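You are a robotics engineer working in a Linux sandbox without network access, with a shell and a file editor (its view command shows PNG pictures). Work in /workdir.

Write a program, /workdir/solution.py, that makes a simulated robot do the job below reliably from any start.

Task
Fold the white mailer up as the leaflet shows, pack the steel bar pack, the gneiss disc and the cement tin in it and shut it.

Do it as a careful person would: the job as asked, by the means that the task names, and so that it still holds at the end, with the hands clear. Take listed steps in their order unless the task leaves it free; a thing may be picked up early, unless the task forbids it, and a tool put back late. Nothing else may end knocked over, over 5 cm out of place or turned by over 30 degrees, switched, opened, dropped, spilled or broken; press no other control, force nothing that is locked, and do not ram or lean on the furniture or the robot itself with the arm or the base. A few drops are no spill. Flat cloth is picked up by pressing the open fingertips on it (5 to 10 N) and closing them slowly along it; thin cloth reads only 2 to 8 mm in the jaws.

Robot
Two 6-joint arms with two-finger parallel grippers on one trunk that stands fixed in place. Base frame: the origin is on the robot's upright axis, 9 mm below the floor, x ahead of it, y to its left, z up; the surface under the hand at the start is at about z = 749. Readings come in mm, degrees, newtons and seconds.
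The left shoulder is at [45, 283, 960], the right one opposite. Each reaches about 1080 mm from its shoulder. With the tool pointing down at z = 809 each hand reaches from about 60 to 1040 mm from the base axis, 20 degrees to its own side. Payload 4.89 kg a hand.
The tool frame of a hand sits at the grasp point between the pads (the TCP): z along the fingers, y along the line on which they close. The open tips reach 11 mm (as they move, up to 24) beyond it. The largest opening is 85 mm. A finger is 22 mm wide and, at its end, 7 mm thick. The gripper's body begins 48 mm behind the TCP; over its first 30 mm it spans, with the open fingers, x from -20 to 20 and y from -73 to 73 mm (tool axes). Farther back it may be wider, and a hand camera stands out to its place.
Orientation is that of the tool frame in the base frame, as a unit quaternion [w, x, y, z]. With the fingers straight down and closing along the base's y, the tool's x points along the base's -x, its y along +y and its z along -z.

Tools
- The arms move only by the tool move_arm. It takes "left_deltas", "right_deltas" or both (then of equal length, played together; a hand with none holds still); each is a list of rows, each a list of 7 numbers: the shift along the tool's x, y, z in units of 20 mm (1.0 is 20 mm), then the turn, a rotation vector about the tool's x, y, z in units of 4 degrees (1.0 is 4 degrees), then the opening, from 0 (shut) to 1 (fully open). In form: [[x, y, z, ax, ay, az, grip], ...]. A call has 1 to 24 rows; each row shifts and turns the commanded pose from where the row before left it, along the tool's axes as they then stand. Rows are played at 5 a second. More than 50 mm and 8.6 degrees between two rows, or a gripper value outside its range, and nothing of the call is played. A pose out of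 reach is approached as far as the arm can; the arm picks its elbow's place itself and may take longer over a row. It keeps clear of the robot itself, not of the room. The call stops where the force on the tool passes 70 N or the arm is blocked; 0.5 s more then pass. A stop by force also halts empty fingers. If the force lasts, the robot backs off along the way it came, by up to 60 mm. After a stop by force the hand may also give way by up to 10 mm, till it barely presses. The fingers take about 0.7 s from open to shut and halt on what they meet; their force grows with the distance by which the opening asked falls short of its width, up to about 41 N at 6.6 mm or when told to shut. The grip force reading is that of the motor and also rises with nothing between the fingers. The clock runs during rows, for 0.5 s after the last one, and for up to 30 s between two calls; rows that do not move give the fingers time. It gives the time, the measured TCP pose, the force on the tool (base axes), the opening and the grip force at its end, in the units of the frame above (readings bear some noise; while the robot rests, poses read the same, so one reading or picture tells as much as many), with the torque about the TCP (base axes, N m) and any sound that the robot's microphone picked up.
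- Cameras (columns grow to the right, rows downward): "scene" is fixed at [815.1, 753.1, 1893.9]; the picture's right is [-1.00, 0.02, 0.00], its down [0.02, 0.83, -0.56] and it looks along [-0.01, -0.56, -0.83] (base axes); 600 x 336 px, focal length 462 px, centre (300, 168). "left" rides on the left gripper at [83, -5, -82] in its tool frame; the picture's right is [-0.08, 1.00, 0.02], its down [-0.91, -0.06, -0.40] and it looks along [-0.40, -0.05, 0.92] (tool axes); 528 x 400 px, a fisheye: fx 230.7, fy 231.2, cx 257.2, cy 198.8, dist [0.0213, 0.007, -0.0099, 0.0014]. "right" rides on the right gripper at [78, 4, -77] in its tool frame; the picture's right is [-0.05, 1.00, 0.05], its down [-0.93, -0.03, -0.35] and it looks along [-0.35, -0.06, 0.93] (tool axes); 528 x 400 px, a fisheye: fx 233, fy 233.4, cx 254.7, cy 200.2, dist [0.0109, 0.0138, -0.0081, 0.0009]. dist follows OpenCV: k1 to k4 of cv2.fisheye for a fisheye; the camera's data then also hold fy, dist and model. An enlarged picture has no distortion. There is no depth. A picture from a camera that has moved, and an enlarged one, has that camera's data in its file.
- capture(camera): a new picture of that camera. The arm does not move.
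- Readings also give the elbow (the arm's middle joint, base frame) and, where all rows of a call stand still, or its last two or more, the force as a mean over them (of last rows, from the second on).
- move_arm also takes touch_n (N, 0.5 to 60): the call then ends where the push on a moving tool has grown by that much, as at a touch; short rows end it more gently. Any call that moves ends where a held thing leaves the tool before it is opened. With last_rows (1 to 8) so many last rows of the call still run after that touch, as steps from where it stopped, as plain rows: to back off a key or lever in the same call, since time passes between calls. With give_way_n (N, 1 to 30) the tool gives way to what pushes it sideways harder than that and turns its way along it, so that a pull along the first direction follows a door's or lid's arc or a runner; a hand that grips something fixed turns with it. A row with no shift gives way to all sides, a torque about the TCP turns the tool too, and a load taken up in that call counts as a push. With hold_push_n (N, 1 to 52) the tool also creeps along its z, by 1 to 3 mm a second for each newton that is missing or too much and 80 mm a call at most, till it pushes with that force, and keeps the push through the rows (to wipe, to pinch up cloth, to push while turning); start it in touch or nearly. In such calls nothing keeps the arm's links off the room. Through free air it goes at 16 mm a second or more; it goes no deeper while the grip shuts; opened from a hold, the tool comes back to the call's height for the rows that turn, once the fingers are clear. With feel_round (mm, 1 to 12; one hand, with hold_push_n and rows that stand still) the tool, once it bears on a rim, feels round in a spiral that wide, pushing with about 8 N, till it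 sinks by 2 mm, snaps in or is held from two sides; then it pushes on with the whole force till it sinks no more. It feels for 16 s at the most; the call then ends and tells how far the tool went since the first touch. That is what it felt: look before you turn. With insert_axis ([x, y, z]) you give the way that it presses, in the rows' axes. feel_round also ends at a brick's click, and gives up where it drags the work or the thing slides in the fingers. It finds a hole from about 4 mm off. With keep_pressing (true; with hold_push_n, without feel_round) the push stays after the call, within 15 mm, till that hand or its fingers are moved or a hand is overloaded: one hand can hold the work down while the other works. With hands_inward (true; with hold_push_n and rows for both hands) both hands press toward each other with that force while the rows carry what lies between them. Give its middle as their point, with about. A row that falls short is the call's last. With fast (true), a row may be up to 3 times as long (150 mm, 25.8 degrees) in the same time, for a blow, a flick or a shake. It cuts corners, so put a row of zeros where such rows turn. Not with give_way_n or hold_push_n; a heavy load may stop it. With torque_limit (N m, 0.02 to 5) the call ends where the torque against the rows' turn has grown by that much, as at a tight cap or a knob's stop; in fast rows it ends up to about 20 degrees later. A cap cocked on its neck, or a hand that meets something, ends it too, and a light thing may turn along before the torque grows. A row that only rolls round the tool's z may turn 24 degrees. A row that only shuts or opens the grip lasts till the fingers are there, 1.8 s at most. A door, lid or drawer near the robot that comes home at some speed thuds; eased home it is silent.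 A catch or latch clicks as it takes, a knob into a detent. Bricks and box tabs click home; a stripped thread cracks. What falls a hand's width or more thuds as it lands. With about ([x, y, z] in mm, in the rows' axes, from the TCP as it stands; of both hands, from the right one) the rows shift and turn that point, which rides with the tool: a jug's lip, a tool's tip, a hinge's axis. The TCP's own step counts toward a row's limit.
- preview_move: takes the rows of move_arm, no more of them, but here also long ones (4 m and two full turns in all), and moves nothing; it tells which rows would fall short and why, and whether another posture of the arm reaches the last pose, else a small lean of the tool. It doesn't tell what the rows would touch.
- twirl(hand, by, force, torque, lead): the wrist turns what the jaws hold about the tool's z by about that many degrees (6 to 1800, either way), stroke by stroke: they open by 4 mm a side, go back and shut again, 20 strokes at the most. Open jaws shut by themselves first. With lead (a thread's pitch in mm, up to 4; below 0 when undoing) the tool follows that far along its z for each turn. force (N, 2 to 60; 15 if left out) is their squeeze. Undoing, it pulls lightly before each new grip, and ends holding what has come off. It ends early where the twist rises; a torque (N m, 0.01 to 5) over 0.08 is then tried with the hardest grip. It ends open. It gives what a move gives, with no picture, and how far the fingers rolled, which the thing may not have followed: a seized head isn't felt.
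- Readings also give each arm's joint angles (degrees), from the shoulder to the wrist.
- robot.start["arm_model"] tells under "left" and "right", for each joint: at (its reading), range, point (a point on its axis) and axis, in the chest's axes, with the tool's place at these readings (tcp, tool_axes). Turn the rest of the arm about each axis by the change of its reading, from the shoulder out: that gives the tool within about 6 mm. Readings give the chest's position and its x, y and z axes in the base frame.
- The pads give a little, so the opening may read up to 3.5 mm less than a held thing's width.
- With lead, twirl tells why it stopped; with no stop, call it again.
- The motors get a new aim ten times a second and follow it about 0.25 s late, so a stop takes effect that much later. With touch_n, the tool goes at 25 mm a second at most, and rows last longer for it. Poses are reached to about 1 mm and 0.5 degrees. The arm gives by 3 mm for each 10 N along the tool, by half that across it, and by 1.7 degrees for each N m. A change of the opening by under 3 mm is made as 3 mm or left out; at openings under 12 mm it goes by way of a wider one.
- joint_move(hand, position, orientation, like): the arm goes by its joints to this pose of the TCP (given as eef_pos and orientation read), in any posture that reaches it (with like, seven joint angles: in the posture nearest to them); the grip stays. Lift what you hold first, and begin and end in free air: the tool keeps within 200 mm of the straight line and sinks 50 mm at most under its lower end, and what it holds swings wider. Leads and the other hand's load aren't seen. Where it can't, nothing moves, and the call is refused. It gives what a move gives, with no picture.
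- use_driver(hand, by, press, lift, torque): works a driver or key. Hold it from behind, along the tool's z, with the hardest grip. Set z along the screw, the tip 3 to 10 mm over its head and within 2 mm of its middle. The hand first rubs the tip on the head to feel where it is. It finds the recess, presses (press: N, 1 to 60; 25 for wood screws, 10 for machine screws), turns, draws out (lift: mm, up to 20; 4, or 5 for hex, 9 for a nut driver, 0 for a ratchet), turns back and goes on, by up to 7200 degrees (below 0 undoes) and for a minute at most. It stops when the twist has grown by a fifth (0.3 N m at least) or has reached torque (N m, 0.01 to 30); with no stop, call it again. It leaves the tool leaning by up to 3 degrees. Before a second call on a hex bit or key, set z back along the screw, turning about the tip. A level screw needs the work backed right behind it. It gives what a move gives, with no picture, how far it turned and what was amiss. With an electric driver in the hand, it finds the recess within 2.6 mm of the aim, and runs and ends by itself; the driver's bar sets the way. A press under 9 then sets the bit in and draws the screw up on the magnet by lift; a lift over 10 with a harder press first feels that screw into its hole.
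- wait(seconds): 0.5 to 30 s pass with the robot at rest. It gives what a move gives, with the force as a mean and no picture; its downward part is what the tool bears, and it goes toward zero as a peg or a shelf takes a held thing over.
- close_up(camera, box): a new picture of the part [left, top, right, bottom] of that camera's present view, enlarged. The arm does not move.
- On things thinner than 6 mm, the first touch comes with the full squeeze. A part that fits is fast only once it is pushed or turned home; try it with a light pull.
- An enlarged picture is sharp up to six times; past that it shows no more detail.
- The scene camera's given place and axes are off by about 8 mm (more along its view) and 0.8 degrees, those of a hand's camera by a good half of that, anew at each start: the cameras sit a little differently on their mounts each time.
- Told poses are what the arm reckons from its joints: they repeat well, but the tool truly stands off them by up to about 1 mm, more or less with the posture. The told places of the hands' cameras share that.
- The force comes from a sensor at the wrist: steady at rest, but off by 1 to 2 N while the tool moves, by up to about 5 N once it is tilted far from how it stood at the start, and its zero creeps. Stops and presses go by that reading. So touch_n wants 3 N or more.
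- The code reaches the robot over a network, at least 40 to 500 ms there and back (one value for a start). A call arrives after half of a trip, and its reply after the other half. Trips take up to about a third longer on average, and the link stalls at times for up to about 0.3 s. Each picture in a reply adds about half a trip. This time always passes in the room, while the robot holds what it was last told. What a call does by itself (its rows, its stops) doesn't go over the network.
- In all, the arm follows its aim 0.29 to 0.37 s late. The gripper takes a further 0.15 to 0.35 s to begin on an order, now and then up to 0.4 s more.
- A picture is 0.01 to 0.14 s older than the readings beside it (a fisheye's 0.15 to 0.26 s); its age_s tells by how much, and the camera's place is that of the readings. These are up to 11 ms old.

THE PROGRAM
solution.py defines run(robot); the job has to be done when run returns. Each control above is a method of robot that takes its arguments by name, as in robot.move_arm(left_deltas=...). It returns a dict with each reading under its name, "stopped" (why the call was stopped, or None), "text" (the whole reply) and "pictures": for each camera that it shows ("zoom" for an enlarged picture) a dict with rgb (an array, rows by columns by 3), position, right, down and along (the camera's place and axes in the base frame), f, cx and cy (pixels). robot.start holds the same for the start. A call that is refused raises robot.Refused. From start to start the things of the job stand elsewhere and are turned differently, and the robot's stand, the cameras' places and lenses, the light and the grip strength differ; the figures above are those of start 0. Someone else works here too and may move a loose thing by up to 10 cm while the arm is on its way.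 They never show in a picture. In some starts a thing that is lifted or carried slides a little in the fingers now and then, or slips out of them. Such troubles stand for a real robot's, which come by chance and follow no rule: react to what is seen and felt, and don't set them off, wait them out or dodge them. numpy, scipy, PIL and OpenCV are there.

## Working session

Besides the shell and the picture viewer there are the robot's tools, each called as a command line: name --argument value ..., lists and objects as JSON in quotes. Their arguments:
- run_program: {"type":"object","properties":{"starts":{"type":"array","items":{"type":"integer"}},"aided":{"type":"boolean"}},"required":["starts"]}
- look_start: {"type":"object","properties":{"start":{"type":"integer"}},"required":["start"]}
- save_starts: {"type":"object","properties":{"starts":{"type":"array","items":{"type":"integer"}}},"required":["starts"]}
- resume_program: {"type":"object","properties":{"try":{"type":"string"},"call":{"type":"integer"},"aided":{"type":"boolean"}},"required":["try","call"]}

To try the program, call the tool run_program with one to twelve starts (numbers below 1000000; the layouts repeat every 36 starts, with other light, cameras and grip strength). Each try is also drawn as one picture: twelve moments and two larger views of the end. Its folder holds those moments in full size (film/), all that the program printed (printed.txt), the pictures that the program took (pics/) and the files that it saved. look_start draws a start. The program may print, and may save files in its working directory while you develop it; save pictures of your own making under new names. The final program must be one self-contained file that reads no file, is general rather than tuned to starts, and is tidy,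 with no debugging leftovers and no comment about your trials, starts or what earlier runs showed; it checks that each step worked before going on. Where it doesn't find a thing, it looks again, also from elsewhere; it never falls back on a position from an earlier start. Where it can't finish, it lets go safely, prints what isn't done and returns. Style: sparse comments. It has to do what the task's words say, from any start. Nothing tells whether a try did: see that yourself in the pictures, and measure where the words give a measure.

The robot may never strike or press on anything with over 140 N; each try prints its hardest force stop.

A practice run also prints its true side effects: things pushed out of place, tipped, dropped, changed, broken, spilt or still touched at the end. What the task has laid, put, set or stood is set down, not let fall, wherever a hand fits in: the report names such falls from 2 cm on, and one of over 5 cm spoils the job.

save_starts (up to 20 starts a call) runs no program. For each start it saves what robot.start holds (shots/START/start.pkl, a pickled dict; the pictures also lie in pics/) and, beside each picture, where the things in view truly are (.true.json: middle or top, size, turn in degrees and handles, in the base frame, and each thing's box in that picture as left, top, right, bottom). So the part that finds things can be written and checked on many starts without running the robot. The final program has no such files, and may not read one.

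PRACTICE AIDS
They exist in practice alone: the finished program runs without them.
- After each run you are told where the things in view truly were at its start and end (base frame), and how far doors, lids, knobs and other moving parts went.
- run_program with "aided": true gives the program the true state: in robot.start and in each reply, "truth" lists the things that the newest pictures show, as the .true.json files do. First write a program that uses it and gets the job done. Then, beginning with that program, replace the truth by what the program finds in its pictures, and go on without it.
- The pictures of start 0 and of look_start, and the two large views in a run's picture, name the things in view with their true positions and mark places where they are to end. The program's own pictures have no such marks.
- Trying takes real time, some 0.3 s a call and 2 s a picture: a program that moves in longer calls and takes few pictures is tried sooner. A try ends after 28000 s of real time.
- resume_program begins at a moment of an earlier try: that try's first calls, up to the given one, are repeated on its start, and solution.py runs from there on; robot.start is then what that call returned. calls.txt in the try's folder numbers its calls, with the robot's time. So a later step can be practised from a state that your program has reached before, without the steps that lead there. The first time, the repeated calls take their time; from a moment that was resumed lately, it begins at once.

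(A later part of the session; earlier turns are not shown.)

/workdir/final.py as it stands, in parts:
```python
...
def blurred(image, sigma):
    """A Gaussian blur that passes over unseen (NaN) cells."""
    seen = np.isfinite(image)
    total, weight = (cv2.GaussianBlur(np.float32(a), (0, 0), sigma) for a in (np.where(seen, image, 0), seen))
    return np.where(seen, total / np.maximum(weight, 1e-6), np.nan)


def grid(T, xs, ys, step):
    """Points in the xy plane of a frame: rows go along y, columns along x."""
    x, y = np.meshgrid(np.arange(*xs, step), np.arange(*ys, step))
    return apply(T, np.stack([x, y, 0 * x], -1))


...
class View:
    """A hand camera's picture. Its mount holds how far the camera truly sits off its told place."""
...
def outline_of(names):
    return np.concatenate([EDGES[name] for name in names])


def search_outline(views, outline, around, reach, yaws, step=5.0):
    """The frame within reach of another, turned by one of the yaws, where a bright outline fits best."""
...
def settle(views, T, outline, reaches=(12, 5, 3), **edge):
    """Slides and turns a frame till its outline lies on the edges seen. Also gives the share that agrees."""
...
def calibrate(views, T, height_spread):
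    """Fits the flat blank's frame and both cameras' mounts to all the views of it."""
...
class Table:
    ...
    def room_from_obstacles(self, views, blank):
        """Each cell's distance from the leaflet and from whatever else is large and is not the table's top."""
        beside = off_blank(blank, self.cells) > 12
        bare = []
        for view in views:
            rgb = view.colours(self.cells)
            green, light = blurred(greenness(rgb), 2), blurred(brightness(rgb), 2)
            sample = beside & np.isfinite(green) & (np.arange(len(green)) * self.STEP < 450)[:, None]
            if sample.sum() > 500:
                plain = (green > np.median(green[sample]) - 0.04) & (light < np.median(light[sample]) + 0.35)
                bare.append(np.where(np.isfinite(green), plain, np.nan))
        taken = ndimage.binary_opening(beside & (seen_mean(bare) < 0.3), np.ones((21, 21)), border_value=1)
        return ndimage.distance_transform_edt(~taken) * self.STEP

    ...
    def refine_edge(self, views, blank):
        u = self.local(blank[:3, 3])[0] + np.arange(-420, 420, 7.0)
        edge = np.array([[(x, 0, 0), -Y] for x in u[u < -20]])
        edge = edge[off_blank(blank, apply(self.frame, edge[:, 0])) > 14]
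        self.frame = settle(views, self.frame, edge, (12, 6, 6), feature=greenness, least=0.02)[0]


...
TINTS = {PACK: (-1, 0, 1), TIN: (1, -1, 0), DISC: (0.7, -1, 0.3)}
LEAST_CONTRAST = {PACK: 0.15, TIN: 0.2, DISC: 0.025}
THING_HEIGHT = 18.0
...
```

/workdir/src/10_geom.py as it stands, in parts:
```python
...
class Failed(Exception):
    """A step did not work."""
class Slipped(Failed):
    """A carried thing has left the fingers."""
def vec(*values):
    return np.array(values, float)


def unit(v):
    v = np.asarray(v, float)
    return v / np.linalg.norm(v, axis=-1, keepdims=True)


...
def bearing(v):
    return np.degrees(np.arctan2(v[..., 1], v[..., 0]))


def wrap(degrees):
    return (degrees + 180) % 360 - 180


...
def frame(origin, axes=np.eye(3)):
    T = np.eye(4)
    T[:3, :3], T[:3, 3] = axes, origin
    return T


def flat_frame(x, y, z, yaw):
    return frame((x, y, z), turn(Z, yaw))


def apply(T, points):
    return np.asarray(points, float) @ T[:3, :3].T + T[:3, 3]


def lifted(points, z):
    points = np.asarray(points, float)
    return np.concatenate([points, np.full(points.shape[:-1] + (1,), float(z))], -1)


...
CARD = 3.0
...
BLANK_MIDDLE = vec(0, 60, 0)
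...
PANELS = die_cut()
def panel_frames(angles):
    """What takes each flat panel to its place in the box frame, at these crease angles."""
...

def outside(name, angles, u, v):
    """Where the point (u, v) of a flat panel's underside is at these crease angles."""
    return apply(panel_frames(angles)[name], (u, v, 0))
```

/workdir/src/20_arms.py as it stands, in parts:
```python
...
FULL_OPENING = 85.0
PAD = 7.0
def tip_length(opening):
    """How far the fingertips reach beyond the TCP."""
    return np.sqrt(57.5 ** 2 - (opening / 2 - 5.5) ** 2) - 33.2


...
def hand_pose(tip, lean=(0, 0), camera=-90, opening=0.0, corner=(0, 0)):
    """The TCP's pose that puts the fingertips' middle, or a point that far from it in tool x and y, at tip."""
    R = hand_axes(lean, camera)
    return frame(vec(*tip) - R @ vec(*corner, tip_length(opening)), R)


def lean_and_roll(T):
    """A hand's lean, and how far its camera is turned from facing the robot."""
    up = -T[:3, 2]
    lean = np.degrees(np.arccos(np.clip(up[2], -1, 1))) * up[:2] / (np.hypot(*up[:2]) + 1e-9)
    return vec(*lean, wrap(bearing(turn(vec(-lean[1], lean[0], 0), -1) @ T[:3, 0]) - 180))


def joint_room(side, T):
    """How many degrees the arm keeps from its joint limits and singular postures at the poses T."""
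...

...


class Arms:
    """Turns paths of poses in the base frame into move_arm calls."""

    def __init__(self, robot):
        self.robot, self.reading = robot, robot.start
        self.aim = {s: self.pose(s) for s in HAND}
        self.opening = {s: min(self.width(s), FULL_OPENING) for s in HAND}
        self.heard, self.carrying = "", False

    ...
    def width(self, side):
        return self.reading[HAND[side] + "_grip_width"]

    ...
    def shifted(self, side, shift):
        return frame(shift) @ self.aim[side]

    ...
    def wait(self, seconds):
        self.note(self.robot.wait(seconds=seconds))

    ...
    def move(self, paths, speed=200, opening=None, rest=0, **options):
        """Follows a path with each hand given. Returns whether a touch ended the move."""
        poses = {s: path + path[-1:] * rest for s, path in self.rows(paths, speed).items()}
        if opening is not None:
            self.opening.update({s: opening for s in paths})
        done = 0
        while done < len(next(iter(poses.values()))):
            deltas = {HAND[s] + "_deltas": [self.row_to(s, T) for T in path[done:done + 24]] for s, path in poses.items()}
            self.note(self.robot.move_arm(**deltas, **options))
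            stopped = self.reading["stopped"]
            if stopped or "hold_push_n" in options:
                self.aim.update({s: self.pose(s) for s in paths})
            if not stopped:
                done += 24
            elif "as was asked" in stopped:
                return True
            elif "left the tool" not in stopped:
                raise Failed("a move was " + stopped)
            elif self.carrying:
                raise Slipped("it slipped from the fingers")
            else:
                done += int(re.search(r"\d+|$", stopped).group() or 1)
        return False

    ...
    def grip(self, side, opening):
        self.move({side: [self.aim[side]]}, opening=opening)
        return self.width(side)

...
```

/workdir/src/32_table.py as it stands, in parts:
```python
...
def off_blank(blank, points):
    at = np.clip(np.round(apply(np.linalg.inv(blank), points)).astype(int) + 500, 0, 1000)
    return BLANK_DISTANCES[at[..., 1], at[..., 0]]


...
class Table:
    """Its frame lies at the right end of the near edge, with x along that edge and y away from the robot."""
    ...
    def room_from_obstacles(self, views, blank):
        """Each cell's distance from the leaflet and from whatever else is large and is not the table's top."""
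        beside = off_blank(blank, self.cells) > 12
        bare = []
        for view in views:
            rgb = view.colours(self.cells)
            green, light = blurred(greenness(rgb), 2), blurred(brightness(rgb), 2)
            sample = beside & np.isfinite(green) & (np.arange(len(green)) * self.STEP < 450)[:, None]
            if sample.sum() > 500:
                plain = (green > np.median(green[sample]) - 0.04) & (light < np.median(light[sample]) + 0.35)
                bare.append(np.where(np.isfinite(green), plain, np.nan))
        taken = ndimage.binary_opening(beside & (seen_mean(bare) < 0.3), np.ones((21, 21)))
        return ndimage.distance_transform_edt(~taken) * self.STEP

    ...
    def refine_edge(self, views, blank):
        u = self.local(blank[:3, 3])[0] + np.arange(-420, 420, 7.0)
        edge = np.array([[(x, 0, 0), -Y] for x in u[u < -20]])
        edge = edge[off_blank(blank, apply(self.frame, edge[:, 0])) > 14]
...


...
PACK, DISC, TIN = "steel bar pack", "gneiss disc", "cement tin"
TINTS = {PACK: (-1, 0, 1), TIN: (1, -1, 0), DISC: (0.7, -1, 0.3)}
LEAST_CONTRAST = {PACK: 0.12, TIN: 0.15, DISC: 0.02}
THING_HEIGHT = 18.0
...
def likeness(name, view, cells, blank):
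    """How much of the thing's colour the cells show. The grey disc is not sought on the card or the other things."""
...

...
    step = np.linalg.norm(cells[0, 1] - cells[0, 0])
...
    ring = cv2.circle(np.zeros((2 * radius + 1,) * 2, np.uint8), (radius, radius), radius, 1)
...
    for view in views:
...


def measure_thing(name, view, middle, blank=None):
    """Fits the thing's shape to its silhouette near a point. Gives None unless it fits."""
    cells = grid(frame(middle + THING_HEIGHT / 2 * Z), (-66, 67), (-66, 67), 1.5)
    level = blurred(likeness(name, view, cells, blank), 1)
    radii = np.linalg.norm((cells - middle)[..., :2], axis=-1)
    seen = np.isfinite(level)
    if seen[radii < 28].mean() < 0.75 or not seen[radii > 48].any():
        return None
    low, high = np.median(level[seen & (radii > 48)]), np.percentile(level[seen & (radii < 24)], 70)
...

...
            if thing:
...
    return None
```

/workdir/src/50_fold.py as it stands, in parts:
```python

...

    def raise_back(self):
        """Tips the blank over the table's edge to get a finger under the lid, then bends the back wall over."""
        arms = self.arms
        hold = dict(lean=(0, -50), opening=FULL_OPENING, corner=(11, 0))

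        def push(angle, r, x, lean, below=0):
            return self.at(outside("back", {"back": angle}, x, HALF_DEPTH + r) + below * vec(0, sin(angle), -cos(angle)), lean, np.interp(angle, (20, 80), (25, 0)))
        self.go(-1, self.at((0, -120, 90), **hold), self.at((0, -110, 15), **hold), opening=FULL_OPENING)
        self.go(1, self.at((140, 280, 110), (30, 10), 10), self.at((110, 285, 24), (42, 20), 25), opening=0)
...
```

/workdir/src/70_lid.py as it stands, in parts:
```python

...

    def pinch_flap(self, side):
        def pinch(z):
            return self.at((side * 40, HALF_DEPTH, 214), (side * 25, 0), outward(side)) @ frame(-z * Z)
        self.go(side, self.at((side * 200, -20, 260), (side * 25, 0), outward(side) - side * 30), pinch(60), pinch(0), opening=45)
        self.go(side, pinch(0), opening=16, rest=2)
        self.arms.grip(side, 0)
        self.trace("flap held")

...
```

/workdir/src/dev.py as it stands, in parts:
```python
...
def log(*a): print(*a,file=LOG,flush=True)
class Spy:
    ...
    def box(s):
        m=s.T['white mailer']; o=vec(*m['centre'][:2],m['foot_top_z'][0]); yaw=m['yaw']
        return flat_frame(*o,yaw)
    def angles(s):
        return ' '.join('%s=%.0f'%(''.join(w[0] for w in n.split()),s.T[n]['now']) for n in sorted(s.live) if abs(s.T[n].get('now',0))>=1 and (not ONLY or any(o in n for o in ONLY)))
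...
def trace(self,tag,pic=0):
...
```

View /workdir/pics/m.png

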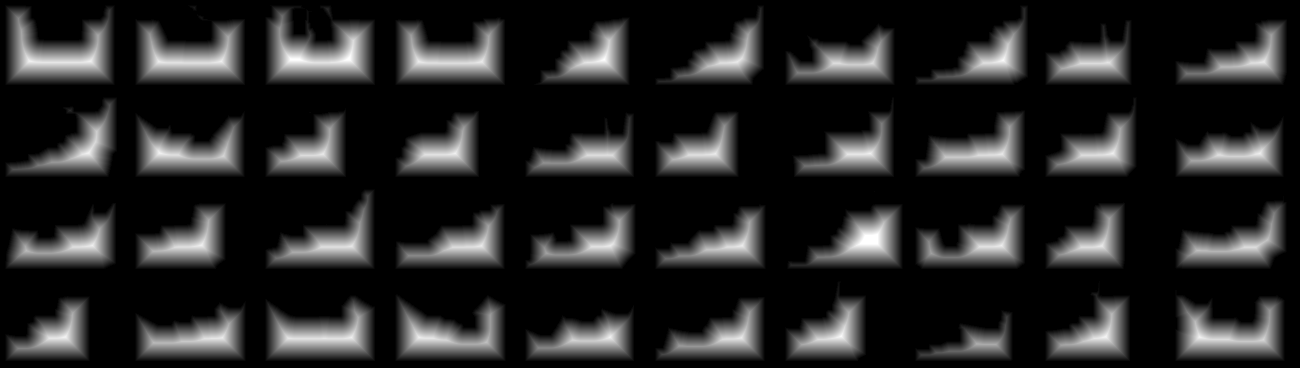

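```bash
cd /workdir && python3 - <<'EOF'
s=open('/workdir/src/32_table.py').read()
s=s.replace("np.ones((21, 21)), border_value=1)","np.ones((21, 21)))")
s=s.replace('''        self.frame = settle(views, self.frame, edge, (12, 6, 6), feature=greenness, least=0.02)[0]
''','''        above = [view for view in views if self.local(view.told[:3, 3])[1] > 0]
        self.frame, agreed = settle(above, self.frame, edge, (25, 10, 5), feature=greenness, least=0.02)
        return agreed
''')
i=s.index("def spot_thing"); j=s.index("def measure_thing")
s=s[:i]+'''def spot_thing(name, views, cells, others, blank=None):
    """The cells, clear of the other things, around which the thing's colour stands out; the best first."""
    step = np.linalg.norm(cells[0, 1] - cells[0, 0])
    radius, label = int((60 if name == PACK else 48) / step), int(13 / step) * 2 + 1
    ring = cv2.circle(np.zeros((2 * radius + 1,) * 2, np.uint8), (radius, radius), radius, 1)
    total, weights = 0, 0.3
    for view in views:
        level = blurred(likeness(name, view, cells + THING_HEIGHT / 2 * Z, blank), 3 / step)
        seen = cv2.GaussianBlur(np.float32(np.isfinite(level)), (0, 0), 14 / step) > 0.7
        filled = cv2.morphologyEx(np.nan_to_num(level, nan=-9), cv2.MORPH_CLOSE, np.ones((label, label))) + 0 * level
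        around = cv2.dilate(np.float32(np.where(seen, np.nan_to_num(blurred(filled, 6 / step), nan=-9), -9)), ring)
        score = np.where(seen & (around > -9), blurred(filled, 12 / step) - around, np.nan)
        weight = np.isfinite(score) * (500 / np.linalg.norm(cells - view.told[:3, 3], axis=-1)) ** 3
        total, weights = total + np.nan_to_num(score) * weight, weights + weight
    score = total / weights
    for other in others:
        score[np.linalg.norm(cells - other.middle, axis=-1) < 42] = 0
    peaks = (score > LEAST_CONTRAST[name]) & (score == ndimage.maximum_filter(score, 2 * radius))
    log("   spot", name, np.sort(score[peaks])[::-1][:3].round(2).tolist())
    return cells[peaks][np.argsort(-score[peaks])][:3]


'''+s[j:]+'''

def find_thing(name, views, cells, others, blank=None):
    for middle in spot_thing(name, views, cells, others, blank):
        for view in sorted(views, key=lambda v: np.linalg.norm(v.told[:3, 3] - middle)):
            thing = measure_thing(name, view, middle, blank)
            if thing:
                return thing
    return None
'''
s=s.replace("{PACK: 0.15, TIN: 0.2, DISC: 0.025}","{PACK: 0.12, TIN: 0.15, DISC: 0.02}")
open('/workdir/src/32_table.py','w').write(s)

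s=open('/workdir/src/20_arms.py').read()
s=s.replace('''class Arms:''','''def reaching(side, tip, camera=180):
    """The most upright pose that gets the shut fingers to a point, or None."""
    toward = unit(vec(60, -420 * side) - tip[:2])
    poses = np.array([hand_pose(tip, lean * toward, camera) for lean in range(0, 34, 3)])
    return next(iter(poses[joint_room(side, poses) > 4]), None)


class Arms:''')
open('/workdir/src/20_arms.py','w').write(s)

s=open('/workdir/src/50_fold.py').read()
i=s.index("    def raise_back")
open('/workdir/src/50_fold.py','w').write("\n    # ------------------------------------------------------------ folding the tray\n\n"+s[i:])
s=open('/workdir/src/70_lid.py').read()
i=s.index("    def pinch_flap")
open('/workdir/src/70_lid.py','w').write("\n    # ------------------------------------------------------------ the lid\n\n"+s[i:])
s=open('/workdir/src/10_geom.py').read()
s+='''

def outside(name, angles, u, v):
    """Where the point (u, v) of a flat panel's underside is at these crease angles."""
    return apply(panel_frames(angles)[name], (u, v, 0))
'''
open('/workdir/src/10_geom.py','w').write(s)
EOF
cat > src/38_slide.py <<'EOF'


# ---------------------------------------------------------------- sliding the flat blank

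# The inner corners on the blank's right, each as two edges: a point and the outward normal.
NOOKS = {
    "wing": [((115, 121.2), (0.069, 0.998)), ((110, 136), (0.573, -0.819))],
    "front": [((156.3, -80), (1, 0)), ((160, -63), (0, -1))],
    "back": [((156.3, 80), (1, 0)), ((160, 63), (0, 1))],
    "flap": [((86.5, 260), (1, 0)), ((118, 229.3), (0.329, 0.944))],
}
CAGES = [(("wing", 1), ("wing", -1))] + [(("front", s), (other, -s)) for other in ("wing", "flap", "back") for s in HAND]
FINGERTIP = np.stack(np.meshgrid(np.linspace(-11, 11, 23), np.linspace(-PAD, PAD, 15), (0, -1.5, -3)), -1).reshape(-1, 3)


def seat(side, blank, nook, gap):
    """The pose with the shut fingers on the table in a nook, a gap from both its edges; None if out of reach."""
    points, normals = np.moveaxis(np.array(NOOKS[nook[0]]) * (nook[1], 1), 1, 0)
    edges = (points * normals).sum(1)
    pose = reaching(side, apply(blank, (*np.linalg.solve(normals, edges + 16), 5)))
    if pose is None:
        return None
    tip = (FINGERTIP + tip_length(0) * Z) @ (blank[:3, :3].T @ pose[:3, :3]).T
    foot = tip[tip[:, 2] <= tip[:, 2].min() + CARD, :2]
    origin = np.linalg.solve(normals, edges + gap - (foot @ normals.T).min(0))
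    return frame(apply(blank, (*origin, -tip[:, 2].min())), pose[:3, :3])


def route_between(start, goal):
    """The blank's frames on its way: it is slid to just behind the goal, turned there and slid on."""
    first = np.linalg.inv(goal) @ start
    yaw = bearing(first[:3, 0])
    turning = BLANK_MIDDLE + min(abs(yaw), 35) * Y
    stations = np.array([[*apply(first, BLANK_MIDDLE), yaw], [*turning, yaw], [*turning, 0], [*BLANK_MIDDLE, 0]])
    steps = [stations[:1]]
    for a, b in zip(stations, stations[1:]):
        steps.append(np.linspace(a, b, int(np.linalg.norm((b - a) * (1, 1, 1, 3)) / 15) + 2)[1:])
    return [goal @ flat_frame(*step) @ frame(-BLANK_MIDDLE) for step in np.concatenate(steps)]


def choose_cage(route):
    """A nook for each hand, such that both can go farthest along the route, and how far that is."""
    def possible(blank, nooks):
        right, left = (seat(side, blank, nooks[side], 0) for side in HAND)
        return right is not None and left is not None and left[1, 3] - right[1, 3] > 110
    best = ({}, 0)
    for nooks in [dict(zip(HAND, cage[::order])) for cage in CAGES for order in (1, -1)]:
        count = next((i for i, blank in enumerate(route) if not possible(blank, nooks)), len(route))
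        if count > best[1]:
            best = (nooks, count)
        if count == len(route):
            break
    return best


def choose_push(blank, goal):
    """For a blank that only the left hand reaches: a nook from which to push it through its middle, and its way."""
    options = []
    for nook in [(name, s) for name in NOOKS for s in HAND]:
        pose = seat(-1, blank, nook, 0)
        if pose is not None:
            way = unit((apply(blank, BLANK_MIDDLE) - apply(pose, tip_length(0) * Z)) * (1, 1, 0))
            route = [frame(distance * way) @ blank for distance in range(0, 91, 15)]
            if all(seat(-1, step, nook, 0) is not None for step in route):
                options.append((way @ (apply(goal, BLANK_MIDDLE) - apply(blank, BLANK_MIDDLE)), {-1: nook}, route))
    if not options:
        raise Failed("the blank is out of reach")
    return max(options, key=lambda option: option[0])[1:]
EOF
cat > src/40_job.py <<'EOF'


# ---------------------------------------------------------------- the job

OVERHANG_Y = -80.0
PACKING_LEAN = 15
STRADDLE = 70
LOOKOUTS = [{-1: ((-600, 170), -90), 1: ((-200, 300), -90)},
            {-1: ((-760, 130), -20), 1: ((-360, 170), -10)},
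            {-1: ((-520, 130), -160), 1: ((-280, 250), 50)}]


def outward(side):
    """The bearing in the box frame that keeps a hand's camera on its own side."""
    return 90 - 90 * side


class Job:
    def __init__(self, robot):
        self.robot, self.arms = robot, Arms(robot)
        self.mounts = {side: np.zeros(6) for side in HAND}
        self.box, self.table, self.things = None, None, {}
        self.flat = True

    def at(self, *args, **kwargs):
        return self.box @ hand_pose(*args, **kwargs)

    def local(self, point):
        return apply(np.linalg.inv(self.box), point)

    def go(self, side, *path, **options):
        return self.arms.move({side: list(path)}, **options)

    def nudged(self, side, *shift):
        return self.arms.shifted(side, self.box[:3, :3] @ vec(*shift))

    def aside(self, side):
        return self.at((side * 220, -70, 170), (side * 15, 0))

    def view(self, reading, side):
        return View(reading["pictures"][HAND[side]], side, self.mounts[side], self.arms.pose(side), self.arms.width(side))

    def look(self, *sides):
        self.arms.wait(0.5)
        return [self.view(self.robot.capture(camera=HAND[side]), side) for side in sides or HAND]

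    # ------------------------------------------------------------ looking round

    def lookout(self, side, number=0, shift=(0, 0)):
        spot, camera = LOOKOUTS[number][side]
        tip, home = apply(self.table.frame, (*np.add(spot, shift), 290)), vec(500, -side * 200, self.box[2, 3] + 290)
        poses = [reaching(side, point, bearing(self.table.frame[:3, 0]) + camera) for point in np.linspace(tip, home, 8)]
        return next(pose for pose in poses if pose is not None)

    def look_round(self, shift=(0, 0)):
        views = []
        for number in reversed(range(len(LOOKOUTS))):
            self.arms.move({side: [self.lookout(side, number, shift)] for side in HAND}, opening=0)
            views += self.look()
        return views

    def find_blank(self, views, around, reach):
        outline = outline_of(PANELS)
        blank = search_outline(views, outline, around, reach, range(0, 360, 4))
        return blank if max(settle([view], blank, outline, (20, 8, 4))[1] for view in views) > 0.5 else None

    def survey(self):
        """Finds the blank, the table and the things, feels the table's height and calibrates the cameras."""
        views, around = [self.view(self.robot.start, side) for side in HAND], flat_frame(680, 200, 745, 0)
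        for x in (600, 700, None):
            self.box = self.find_blank(views, around, 450)
            if self.box is not None:
                break
            if x is None:
                raise Failed("the flat mailer was not found")
            self.arms.move({side: [hand_pose((x, 100 - side * 200, 1050), (-15, 0), 180)] for side in HAND}, opening=0)
            views = self.look()
        self.box = calibrate(views, self.box, 8)
        self.table = Table(views, self.box)
        views += self.look_round()
        self.map_table(views, 8)
        self.box[2, 3] = self.feel_table()
        self.map_table(views, 0.3)

    def map_table(self, views, height_spread):
        self.box = calibrate(views, self.box, height_spread)
        self.table = Table(views, self.box)
        self.table.refine_edge(views, self.box)
        self.things = {}
        for name in TINTS:
            self.seek(name, views)

    def others(self, name):
        return [thing for thing in self.things.values() if thing.name != name]

    def seek(self, name, views):
        """Finds a thing anywhere on the table, from more places if these views do not show it."""
        for shift in ((-70, 60), (90, -50), None):
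            thing = find_thing(name, views, self.table.cells[:135], self.others(name), self.box if self.flat else None)
            if thing:
                self.things[name] = thing
                return thing
            if shift:
                views = self.look_round(shift)
        raise Failed(f"the {name} was not found")

    def feel_table(self):
        cells = grid(self.table.frame, (-300, -59), (60, 400), 20).reshape(-1, 3)
        room = np.minimum.reduce([off_blank(self.box, cells)] + [np.linalg.norm(cells - t.middle, axis=1) - 40 for t in self.things.values()])
        spot = cells[np.argmax(np.minimum(room, 90) - np.linalg.norm(self.table.local(cells) - (-200, 150, 0), axis=1) / 10)]
        self.go(1, reaching(1, spot + 30 * Z))
        if not self.go(1, self.arms.shifted(1, -55 * Z), speed=12, touch_n=5):
            raise Failed("the table was not felt where it was seen")
        height = self.arms.tip(1)[2]
        self.go(1, self.lookout(1))
        return height

    # ------------------------------------------------------------ making room and placing the blank

    def work_place(self):
        """On the table's edge, which the front wall overhangs, where both arms reach best."""
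        table = self.table.frame
        along = (10 - apply(table, (0, -OVERHANG_Y, 0))[1]) / table[1, 0]
        return table @ frame((min(along, -190), -OVERHANG_Y, 0))

    def clearance(self, points):
        """How far the points are from where the blank and the hands will pass."""
        goal = self.work_place()
        x, y, _ = np.moveaxis(apply(np.linalg.inv(goal), points), -1, 0)
        zones = [np.maximum(abs(x) - 300, y - 170), np.maximum(abs(x - 60) - 240, y - 390)]
        return np.minimum.reduce(zones + [off_blank(blank, points) - min(2 * i, 25) for i, blank in enumerate(route_between(self.box, goal))])

    def free_spots(self, thing):
        """Where a thing may wait, the nearest places first."""
        cells, room = self.table.cells[::4, ::4].reshape(-1, 3), self.table.room[::4, ::4].ravel()
        u, v, _ = self.table.local(cells).T
        free = (room > 85) & (u < -55) & (u > 55 - self.table.length) & (v > 55) & (self.clearance(cells) > 50)
        for other in self.others(thing.name):
            free &= np.linalg.norm(cells - other.middle, axis=1) > 105
        return cells[free][np.argsort(np.linalg.norm(cells[free] - thing.middle, axis=1))]

    def make_room(self):
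        for _ in range(8):
            in_the_way = [thing for thing in self.things.values() if self.clearance(thing.middle) < thing.width / 2 + 8]
            if not in_the_way:
                return
            self.park(max(in_the_way, key=lambda thing: self.table.local(thing.middle)[1]).name)
        raise Failed("the things could not be moved out of the blank's way")

    def find_box(self, views, panels):
        """Brings the box frame up to date from those panels that lie flat. Returns how far it has moved."""
        outline, before = outline_of(panels), self.box
        self.box, agreed = settle(views, before, outline)
        if agreed < 0.75:
            found = settle(views, search_outline(views, outline, before, 150, range(-45, 46, 3), 4.0), outline)
            self.box, agreed = max((self.box, agreed), found, key=lambda fit: fit[1])
        log("   box agreed", round(agreed, 2))
        if agreed < 0.5:
            raise Failed("the mailer was lost from sight")
        corners = lifted([(-150, 0), (150, 0)], 0)
        return np.linalg.norm(apply(self.box, corners) - apply(before, corners), axis=1).max()

    def slide(self, nooks, route):
        """Sets the shut fingers down in nooks of the blank's outline and takes it along the route."""
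        arms = self.arms

        def seats(blanks, gap, height):
            return {s: [frame(height[s] * Z) @ seat(s, blank, nooks[s], gap) for blank in blanks] for s in nooks}

        def backed_off(distance):
            return {s: [arms.aim[s] @ frame(-distance * Z)] for s in nooks}
        above = seats(route[:1], 7, dict.fromkeys(nooks, 8))
        arms.move({s: [path[0] @ frame(-110 * Z)] for s, path in above.items()}, opening=0)
        if self.find_box(self.look(), PANELS) > 3:
            return
        arms.move(above)
        height = {}
        for s in nooks:
            self.go(s, arms.shifted(s, -11 * Z), speed=10, touch_n=4)
            height[s] = max(arms.pose(s)[2, 3] - above[s][0][2, 3] + 8, -0.5)
        self.trace("down")
        if max(height.values()) < 2.2:
            arms.move(seats(route[:1], 0.7, height), speed=40)
            arms.move(seats(route, 0.7, height), speed=90)
            self.box = route[-1]
            self.trace("slid")
            arms.move(seats(route[-1:], 4, dict.fromkeys(nooks, 6)), speed=40)
        arms.move(backed_off(170))
        self.find_box(self.look(), PANELS)

    def study_blank(self):
        """Looks at the blank and the table's edge from close by, and calibrates the cameras on it anew."""
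        views = []
        for x, y, camera in ((150, 150, 35), (170, 120, -90)):
            poses = {s: [self.at((s * x, y, 170), (s * 5, -12), 90 - s * (90 - camera + (40 if s < 0 < camera else 0)))] for s in HAND}
            self.arms.move(poses, opening=0)
            views += self.look()
        self.find_box(views[2:], PANELS)
        self.box = calibrate(views, self.box, 0.1)
        if self.table.refine_edge(views, self.box) < 0.3:
            raise Failed("the table's edge was not found")

    def place_blank(self):
        def placed(tolerance):
            off = np.linalg.inv(self.work_place()) @ self.box
            return max(abs(off[0, 3]) / 8, abs(off[1, 3]), abs(bearing(off[:3, 0])) * 2) < tolerance
        for _ in range(14):
            if placed(15):
                self.study_blank()
                self.trace("studied")
                if placed(4):
                    return
            self.make_room()
            route = route_between(self.box, self.work_place())
            nooks, count = choose_cage(route)
            log("   cage", nooks, count, len(route))
            self.slide(*((nooks, route[:count]) if count > min(3, len(route) - 1) else choose_push(self.box, self.work_place())))
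        raise Failed("the blank could not be brought to the table's edge")
EOF
cat > src/45_carry.py <<'EOF'

    # ------------------------------------------------------------ carrying things

    def grasp_merit(self, side, thing, place, camera, lean):
        """Above 0 where the arm reaches this grasp of the thing at that place and the fingers have room."""
        pose = place @ thing.grasp(camera, lean)
        room = joint_room(side, np.array([pose, pose @ frame(-100 * Z), frame(30 * Z) @ pose])).min()
        reach = thing.span(camera) / 2 + 16
        fingers = apply(pose, [(0, -reach, 15), (0, reach, 15)])
        gaps = [np.linalg.norm(fingers - other.middle, axis=1).min() - other.length / 2 - 12 for other in self.others(thing.name)]
        merit = min(room, 20, *gaps)
        if merit > 0 and self.flat and off_blank(self.box, fingers).min() < 14:
            merit /= 4
        return merit / (1 + abs(lean) / 30 + abs(lean_and_roll(pose)[2]) / 120 + (thing.span(camera) - thing.width) / 10)

    def grasps(self, thing, leans):
        cameras = range(0, 360, 15) if thing.name != PACK else range(0, 360, 90 if thing.length < 75 and len(leans) > 1 else 180)
        options = [(self.grasp_merit(side, thing, thing.place, camera, lean), side, camera, lean)
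                   for side in HAND for camera in cameras for lean in leans]
        own = np.sign(apply(np.linalg.inv(self.box), thing.middle)[0] if not self.flat else
                      self.table.local(thing.middle)[0] - self.table.local(apply(self.box, BLANK_MIDDLE))[0])
        return [option[1:] for option in sorted(options, key=lambda o: (o[1] == own, o[0]), reverse=True) if option[0] > 0]

    def parking_plan(self, thing):
        """A hand, a grasp and a free place from which the thing can later be taken for packing."""
        spots = self.free_spots(thing)
        for side, camera, lean in self.grasps(thing, (0, 15, -15, 24, -28, -40))[:12]:
            roll = lean_and_roll(thing.place @ thing.grasp(camera, lean))[2]
            for spot in spots[np.linalg.norm(spots[:, :2] - (60, -420 * side), axis=1) < 960][:60]:
                for spin in (0, 25, -25, 50, -50, 75, -75):
                    place = flat_frame(*spot, bearing(thing.place[:3, 0]) + spin)
                    later = max(self.grasp_merit(side, thing, place, c, PACKING_LEAN) for c in range(0, 360, 180 if thing.name == PACK else 45))
                    if abs(roll + spin) < 175 and later > 3 and self.grasp_merit(side, thing, place, camera, lean) > 0:
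                        return side, camera, lean, place
        raise Failed(f"there is no way to move the {thing.name} aside")

    def pick(self, name, side, camera, lean):
        """Looks at the thing from close by and lifts it. Gives False if it has moved or was missed."""
        arms, expected = self.arms, self.things[name]
        grasp = expected.place @ expected.grasp(camera, lean)
        self.go(side, grasp @ frame(-100 * Z), opening=FULL_OPENING)
        cells = grid(frame(expected.middle), (-180, 181), (-180, 181), 3.0)
        thing = find_thing(name, self.look(side), cells, self.others(name), self.box if self.flat else None)
        if thing is None:
            self.withdraw()
            self.seek(name, self.look())
            return False
        spin = wrap(2 * (bearing(thing.place[:3, 0]) - bearing(expected.place[:3, 0]))) / 2 * (name == PACK)
        thing.place = flat_frame(*thing.middle, bearing(expected.place[:3, 0]) + spin)
        self.things[name] = thing
        self.trace_thing(thing)
        if np.linalg.norm(thing.middle - expected.middle) > 15 or abs(spin) > 12:
            return False
        grasp, span = thing.place @ thing.grasp(camera, lean), thing.span(camera)
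        if self.flat and off_blank(self.box, thing.middle) < span / 2 + 25:
            grasp = frame(1.5 * Z) @ grasp
        self.go(side, grasp @ frame(-28 * Z), opening=min(FULL_OPENING, span + 18), speed=120)
        if not self.go(side, grasp, touch_n=12) and abs(arms.grip(side, 0) - span) < 9:
            setattr(thing, "length" if camera % 180 == 90 and name == PACK else "width", arms.width(side) + 0.5)
            arms.carrying = True
            self.go(side, arms.shifted(side, 30 * Z), speed=100)
            return True
        arms.grip(side, FULL_OPENING)
        self.go(side, grasp @ frame(-100 * Z))
        return False

    def set_down(self, side, pose, room):
        arms = self.arms
        self.go(side, frame(8 * Z) @ pose, speed=100)
        if arms.width(side) < 30:
            raise Slipped("it slipped from the fingers")
        self.go(side, frame(-4 * Z) @ pose, speed=12, touch_n=8)
        self.trace("set down")
        arms.carrying = False
        arms.grip(side, min(FULL_OPENING, arms.width(side) + room))

    def recover(self, name, side):
        """Finds a thing again that has slipped from the fingers."""
        arms = self.arms
        arms.carrying = False
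        below = vec(*arms.tip(side)[:2], self.box[2, 3])
        self.go(side, arms.aim[side] @ frame(-80 * Z))
        arms.grip(side, FULL_OPENING)
        cells = grid(frame(below), (-200, 201), (-200, 201), 3.0)
        self.things[name] = find_thing(name, self.look(side), cells, self.others(name), self.box if self.flat else None)
        if self.things[name] is None:
            del self.things[name]
            self.withdraw()
            self.seek(name, self.look())

    def withdraw(self):
        self.arms.move({side: [self.lookout(side) if self.flat else self.aside(side)] for side in HAND})

    def park(self, name):
        side, camera, lean, place = self.parking_plan(self.things[name])
        log("   park", name, side, camera, lean, self.table.local(place[:3, 3]))
        try:
            if self.pick(name, side, camera, lean):
                pose = place @ self.things[name].grasp(camera, lean)
                self.go(side, frame(30 * Z) @ pose)
                self.set_down(side, pose, 18)
                self.things[name].place = place
                self.go(side, pose @ frame(-100 * Z))
        except Slipped:
            self.recover(name, side)
EOF
cat > src/60_pack.py <<'EOF'

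    # ------------------------------------------------------------ packing

    def berth(self, thing):
        """Where in the tray a thing goes, clear of the wings, the flap and the fingers that bring the next."""
        half = thing.width / 2
        return {PACK: (half - 81, 4), DISC: (84 - half, half - 48), TIN: (16, 55 - half)}[thing.name]

    def put_in(self, name, side, camera):
        if not self.pick(name, side, camera, PACKING_LEAN):
            return False
        thing = self.things[name]
        x, y = self.berth(thing)
        entry = np.clip(x, -28, 28)

        def over(x, y, z):
            return self.box @ flat_frame(x, y, z, -90) @ thing.grasp(0, PACKING_LEAN)
        start = self.local(thing.middle)
        detour = [self.nudged(side, side * 250 - start[0], 0, 0)] if side * start[0] < 250 and start[1] > 0 else []
        self.go(side, *detour, over(side * 250, -10, 30), over(side * 175, -10, 78), over(entry, -10, 78), over(entry, y, 55))
        self.set_down(side, over(entry, y, CARD), 8)
        self.go(side, over(entry, y, 30), speed=100)
        if entry != x:
            way = np.sign(x)

            def pusher(x, z):
                return self.at((x - way * (thing.width / 2 + 13), y, z), (0, -PACKING_LEAN))
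            self.go(side, pusher(entry - way * 5, 32), opening=0, rest=3)
            self.go(side, pusher(entry - way * 5, 9), pusher(x, 9), speed=50)
            self.trace("pushed")
            self.go(side, pusher(x - way * 6, 9), pusher(x - way * 6, 40))
        thing.place = self.box @ flat_frame(x, y, CARD, -90)
        self.go(side, self.at((entry, -10, 100), (0, -PACKING_LEAN)), self.aside(side))
        return True

    def pack(self, name):
        for _ in range(8):
            own = np.sign(self.local(self.things[name].middle)[0])
            options = [option for option in self.grasps(self.things[name], (PACKING_LEAN,)) if option[0] == own or option[0] > 0]
            if not options:
                self.park(name)
                continue
            side, camera, _ = options[0]
            try:
                if self.put_in(name, side, camera):
                    return
            except Slipped:
                self.recover(name, side)
        raise Failed(f"the {name} could not be packed")
EOF
cat src/50_fold.py | sed -n 1,8p
```

```text
    # ------------------------------------------------------------ folding the tray

    def raise_back(self):
        """Tips the blank over the table's edge to get a finger under the lid, then bends the back wall over."""
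        arms = self.arms
        hold = dict(lean=(0, -50), opening=FULL_OPENING, corner=(11, 0))
```

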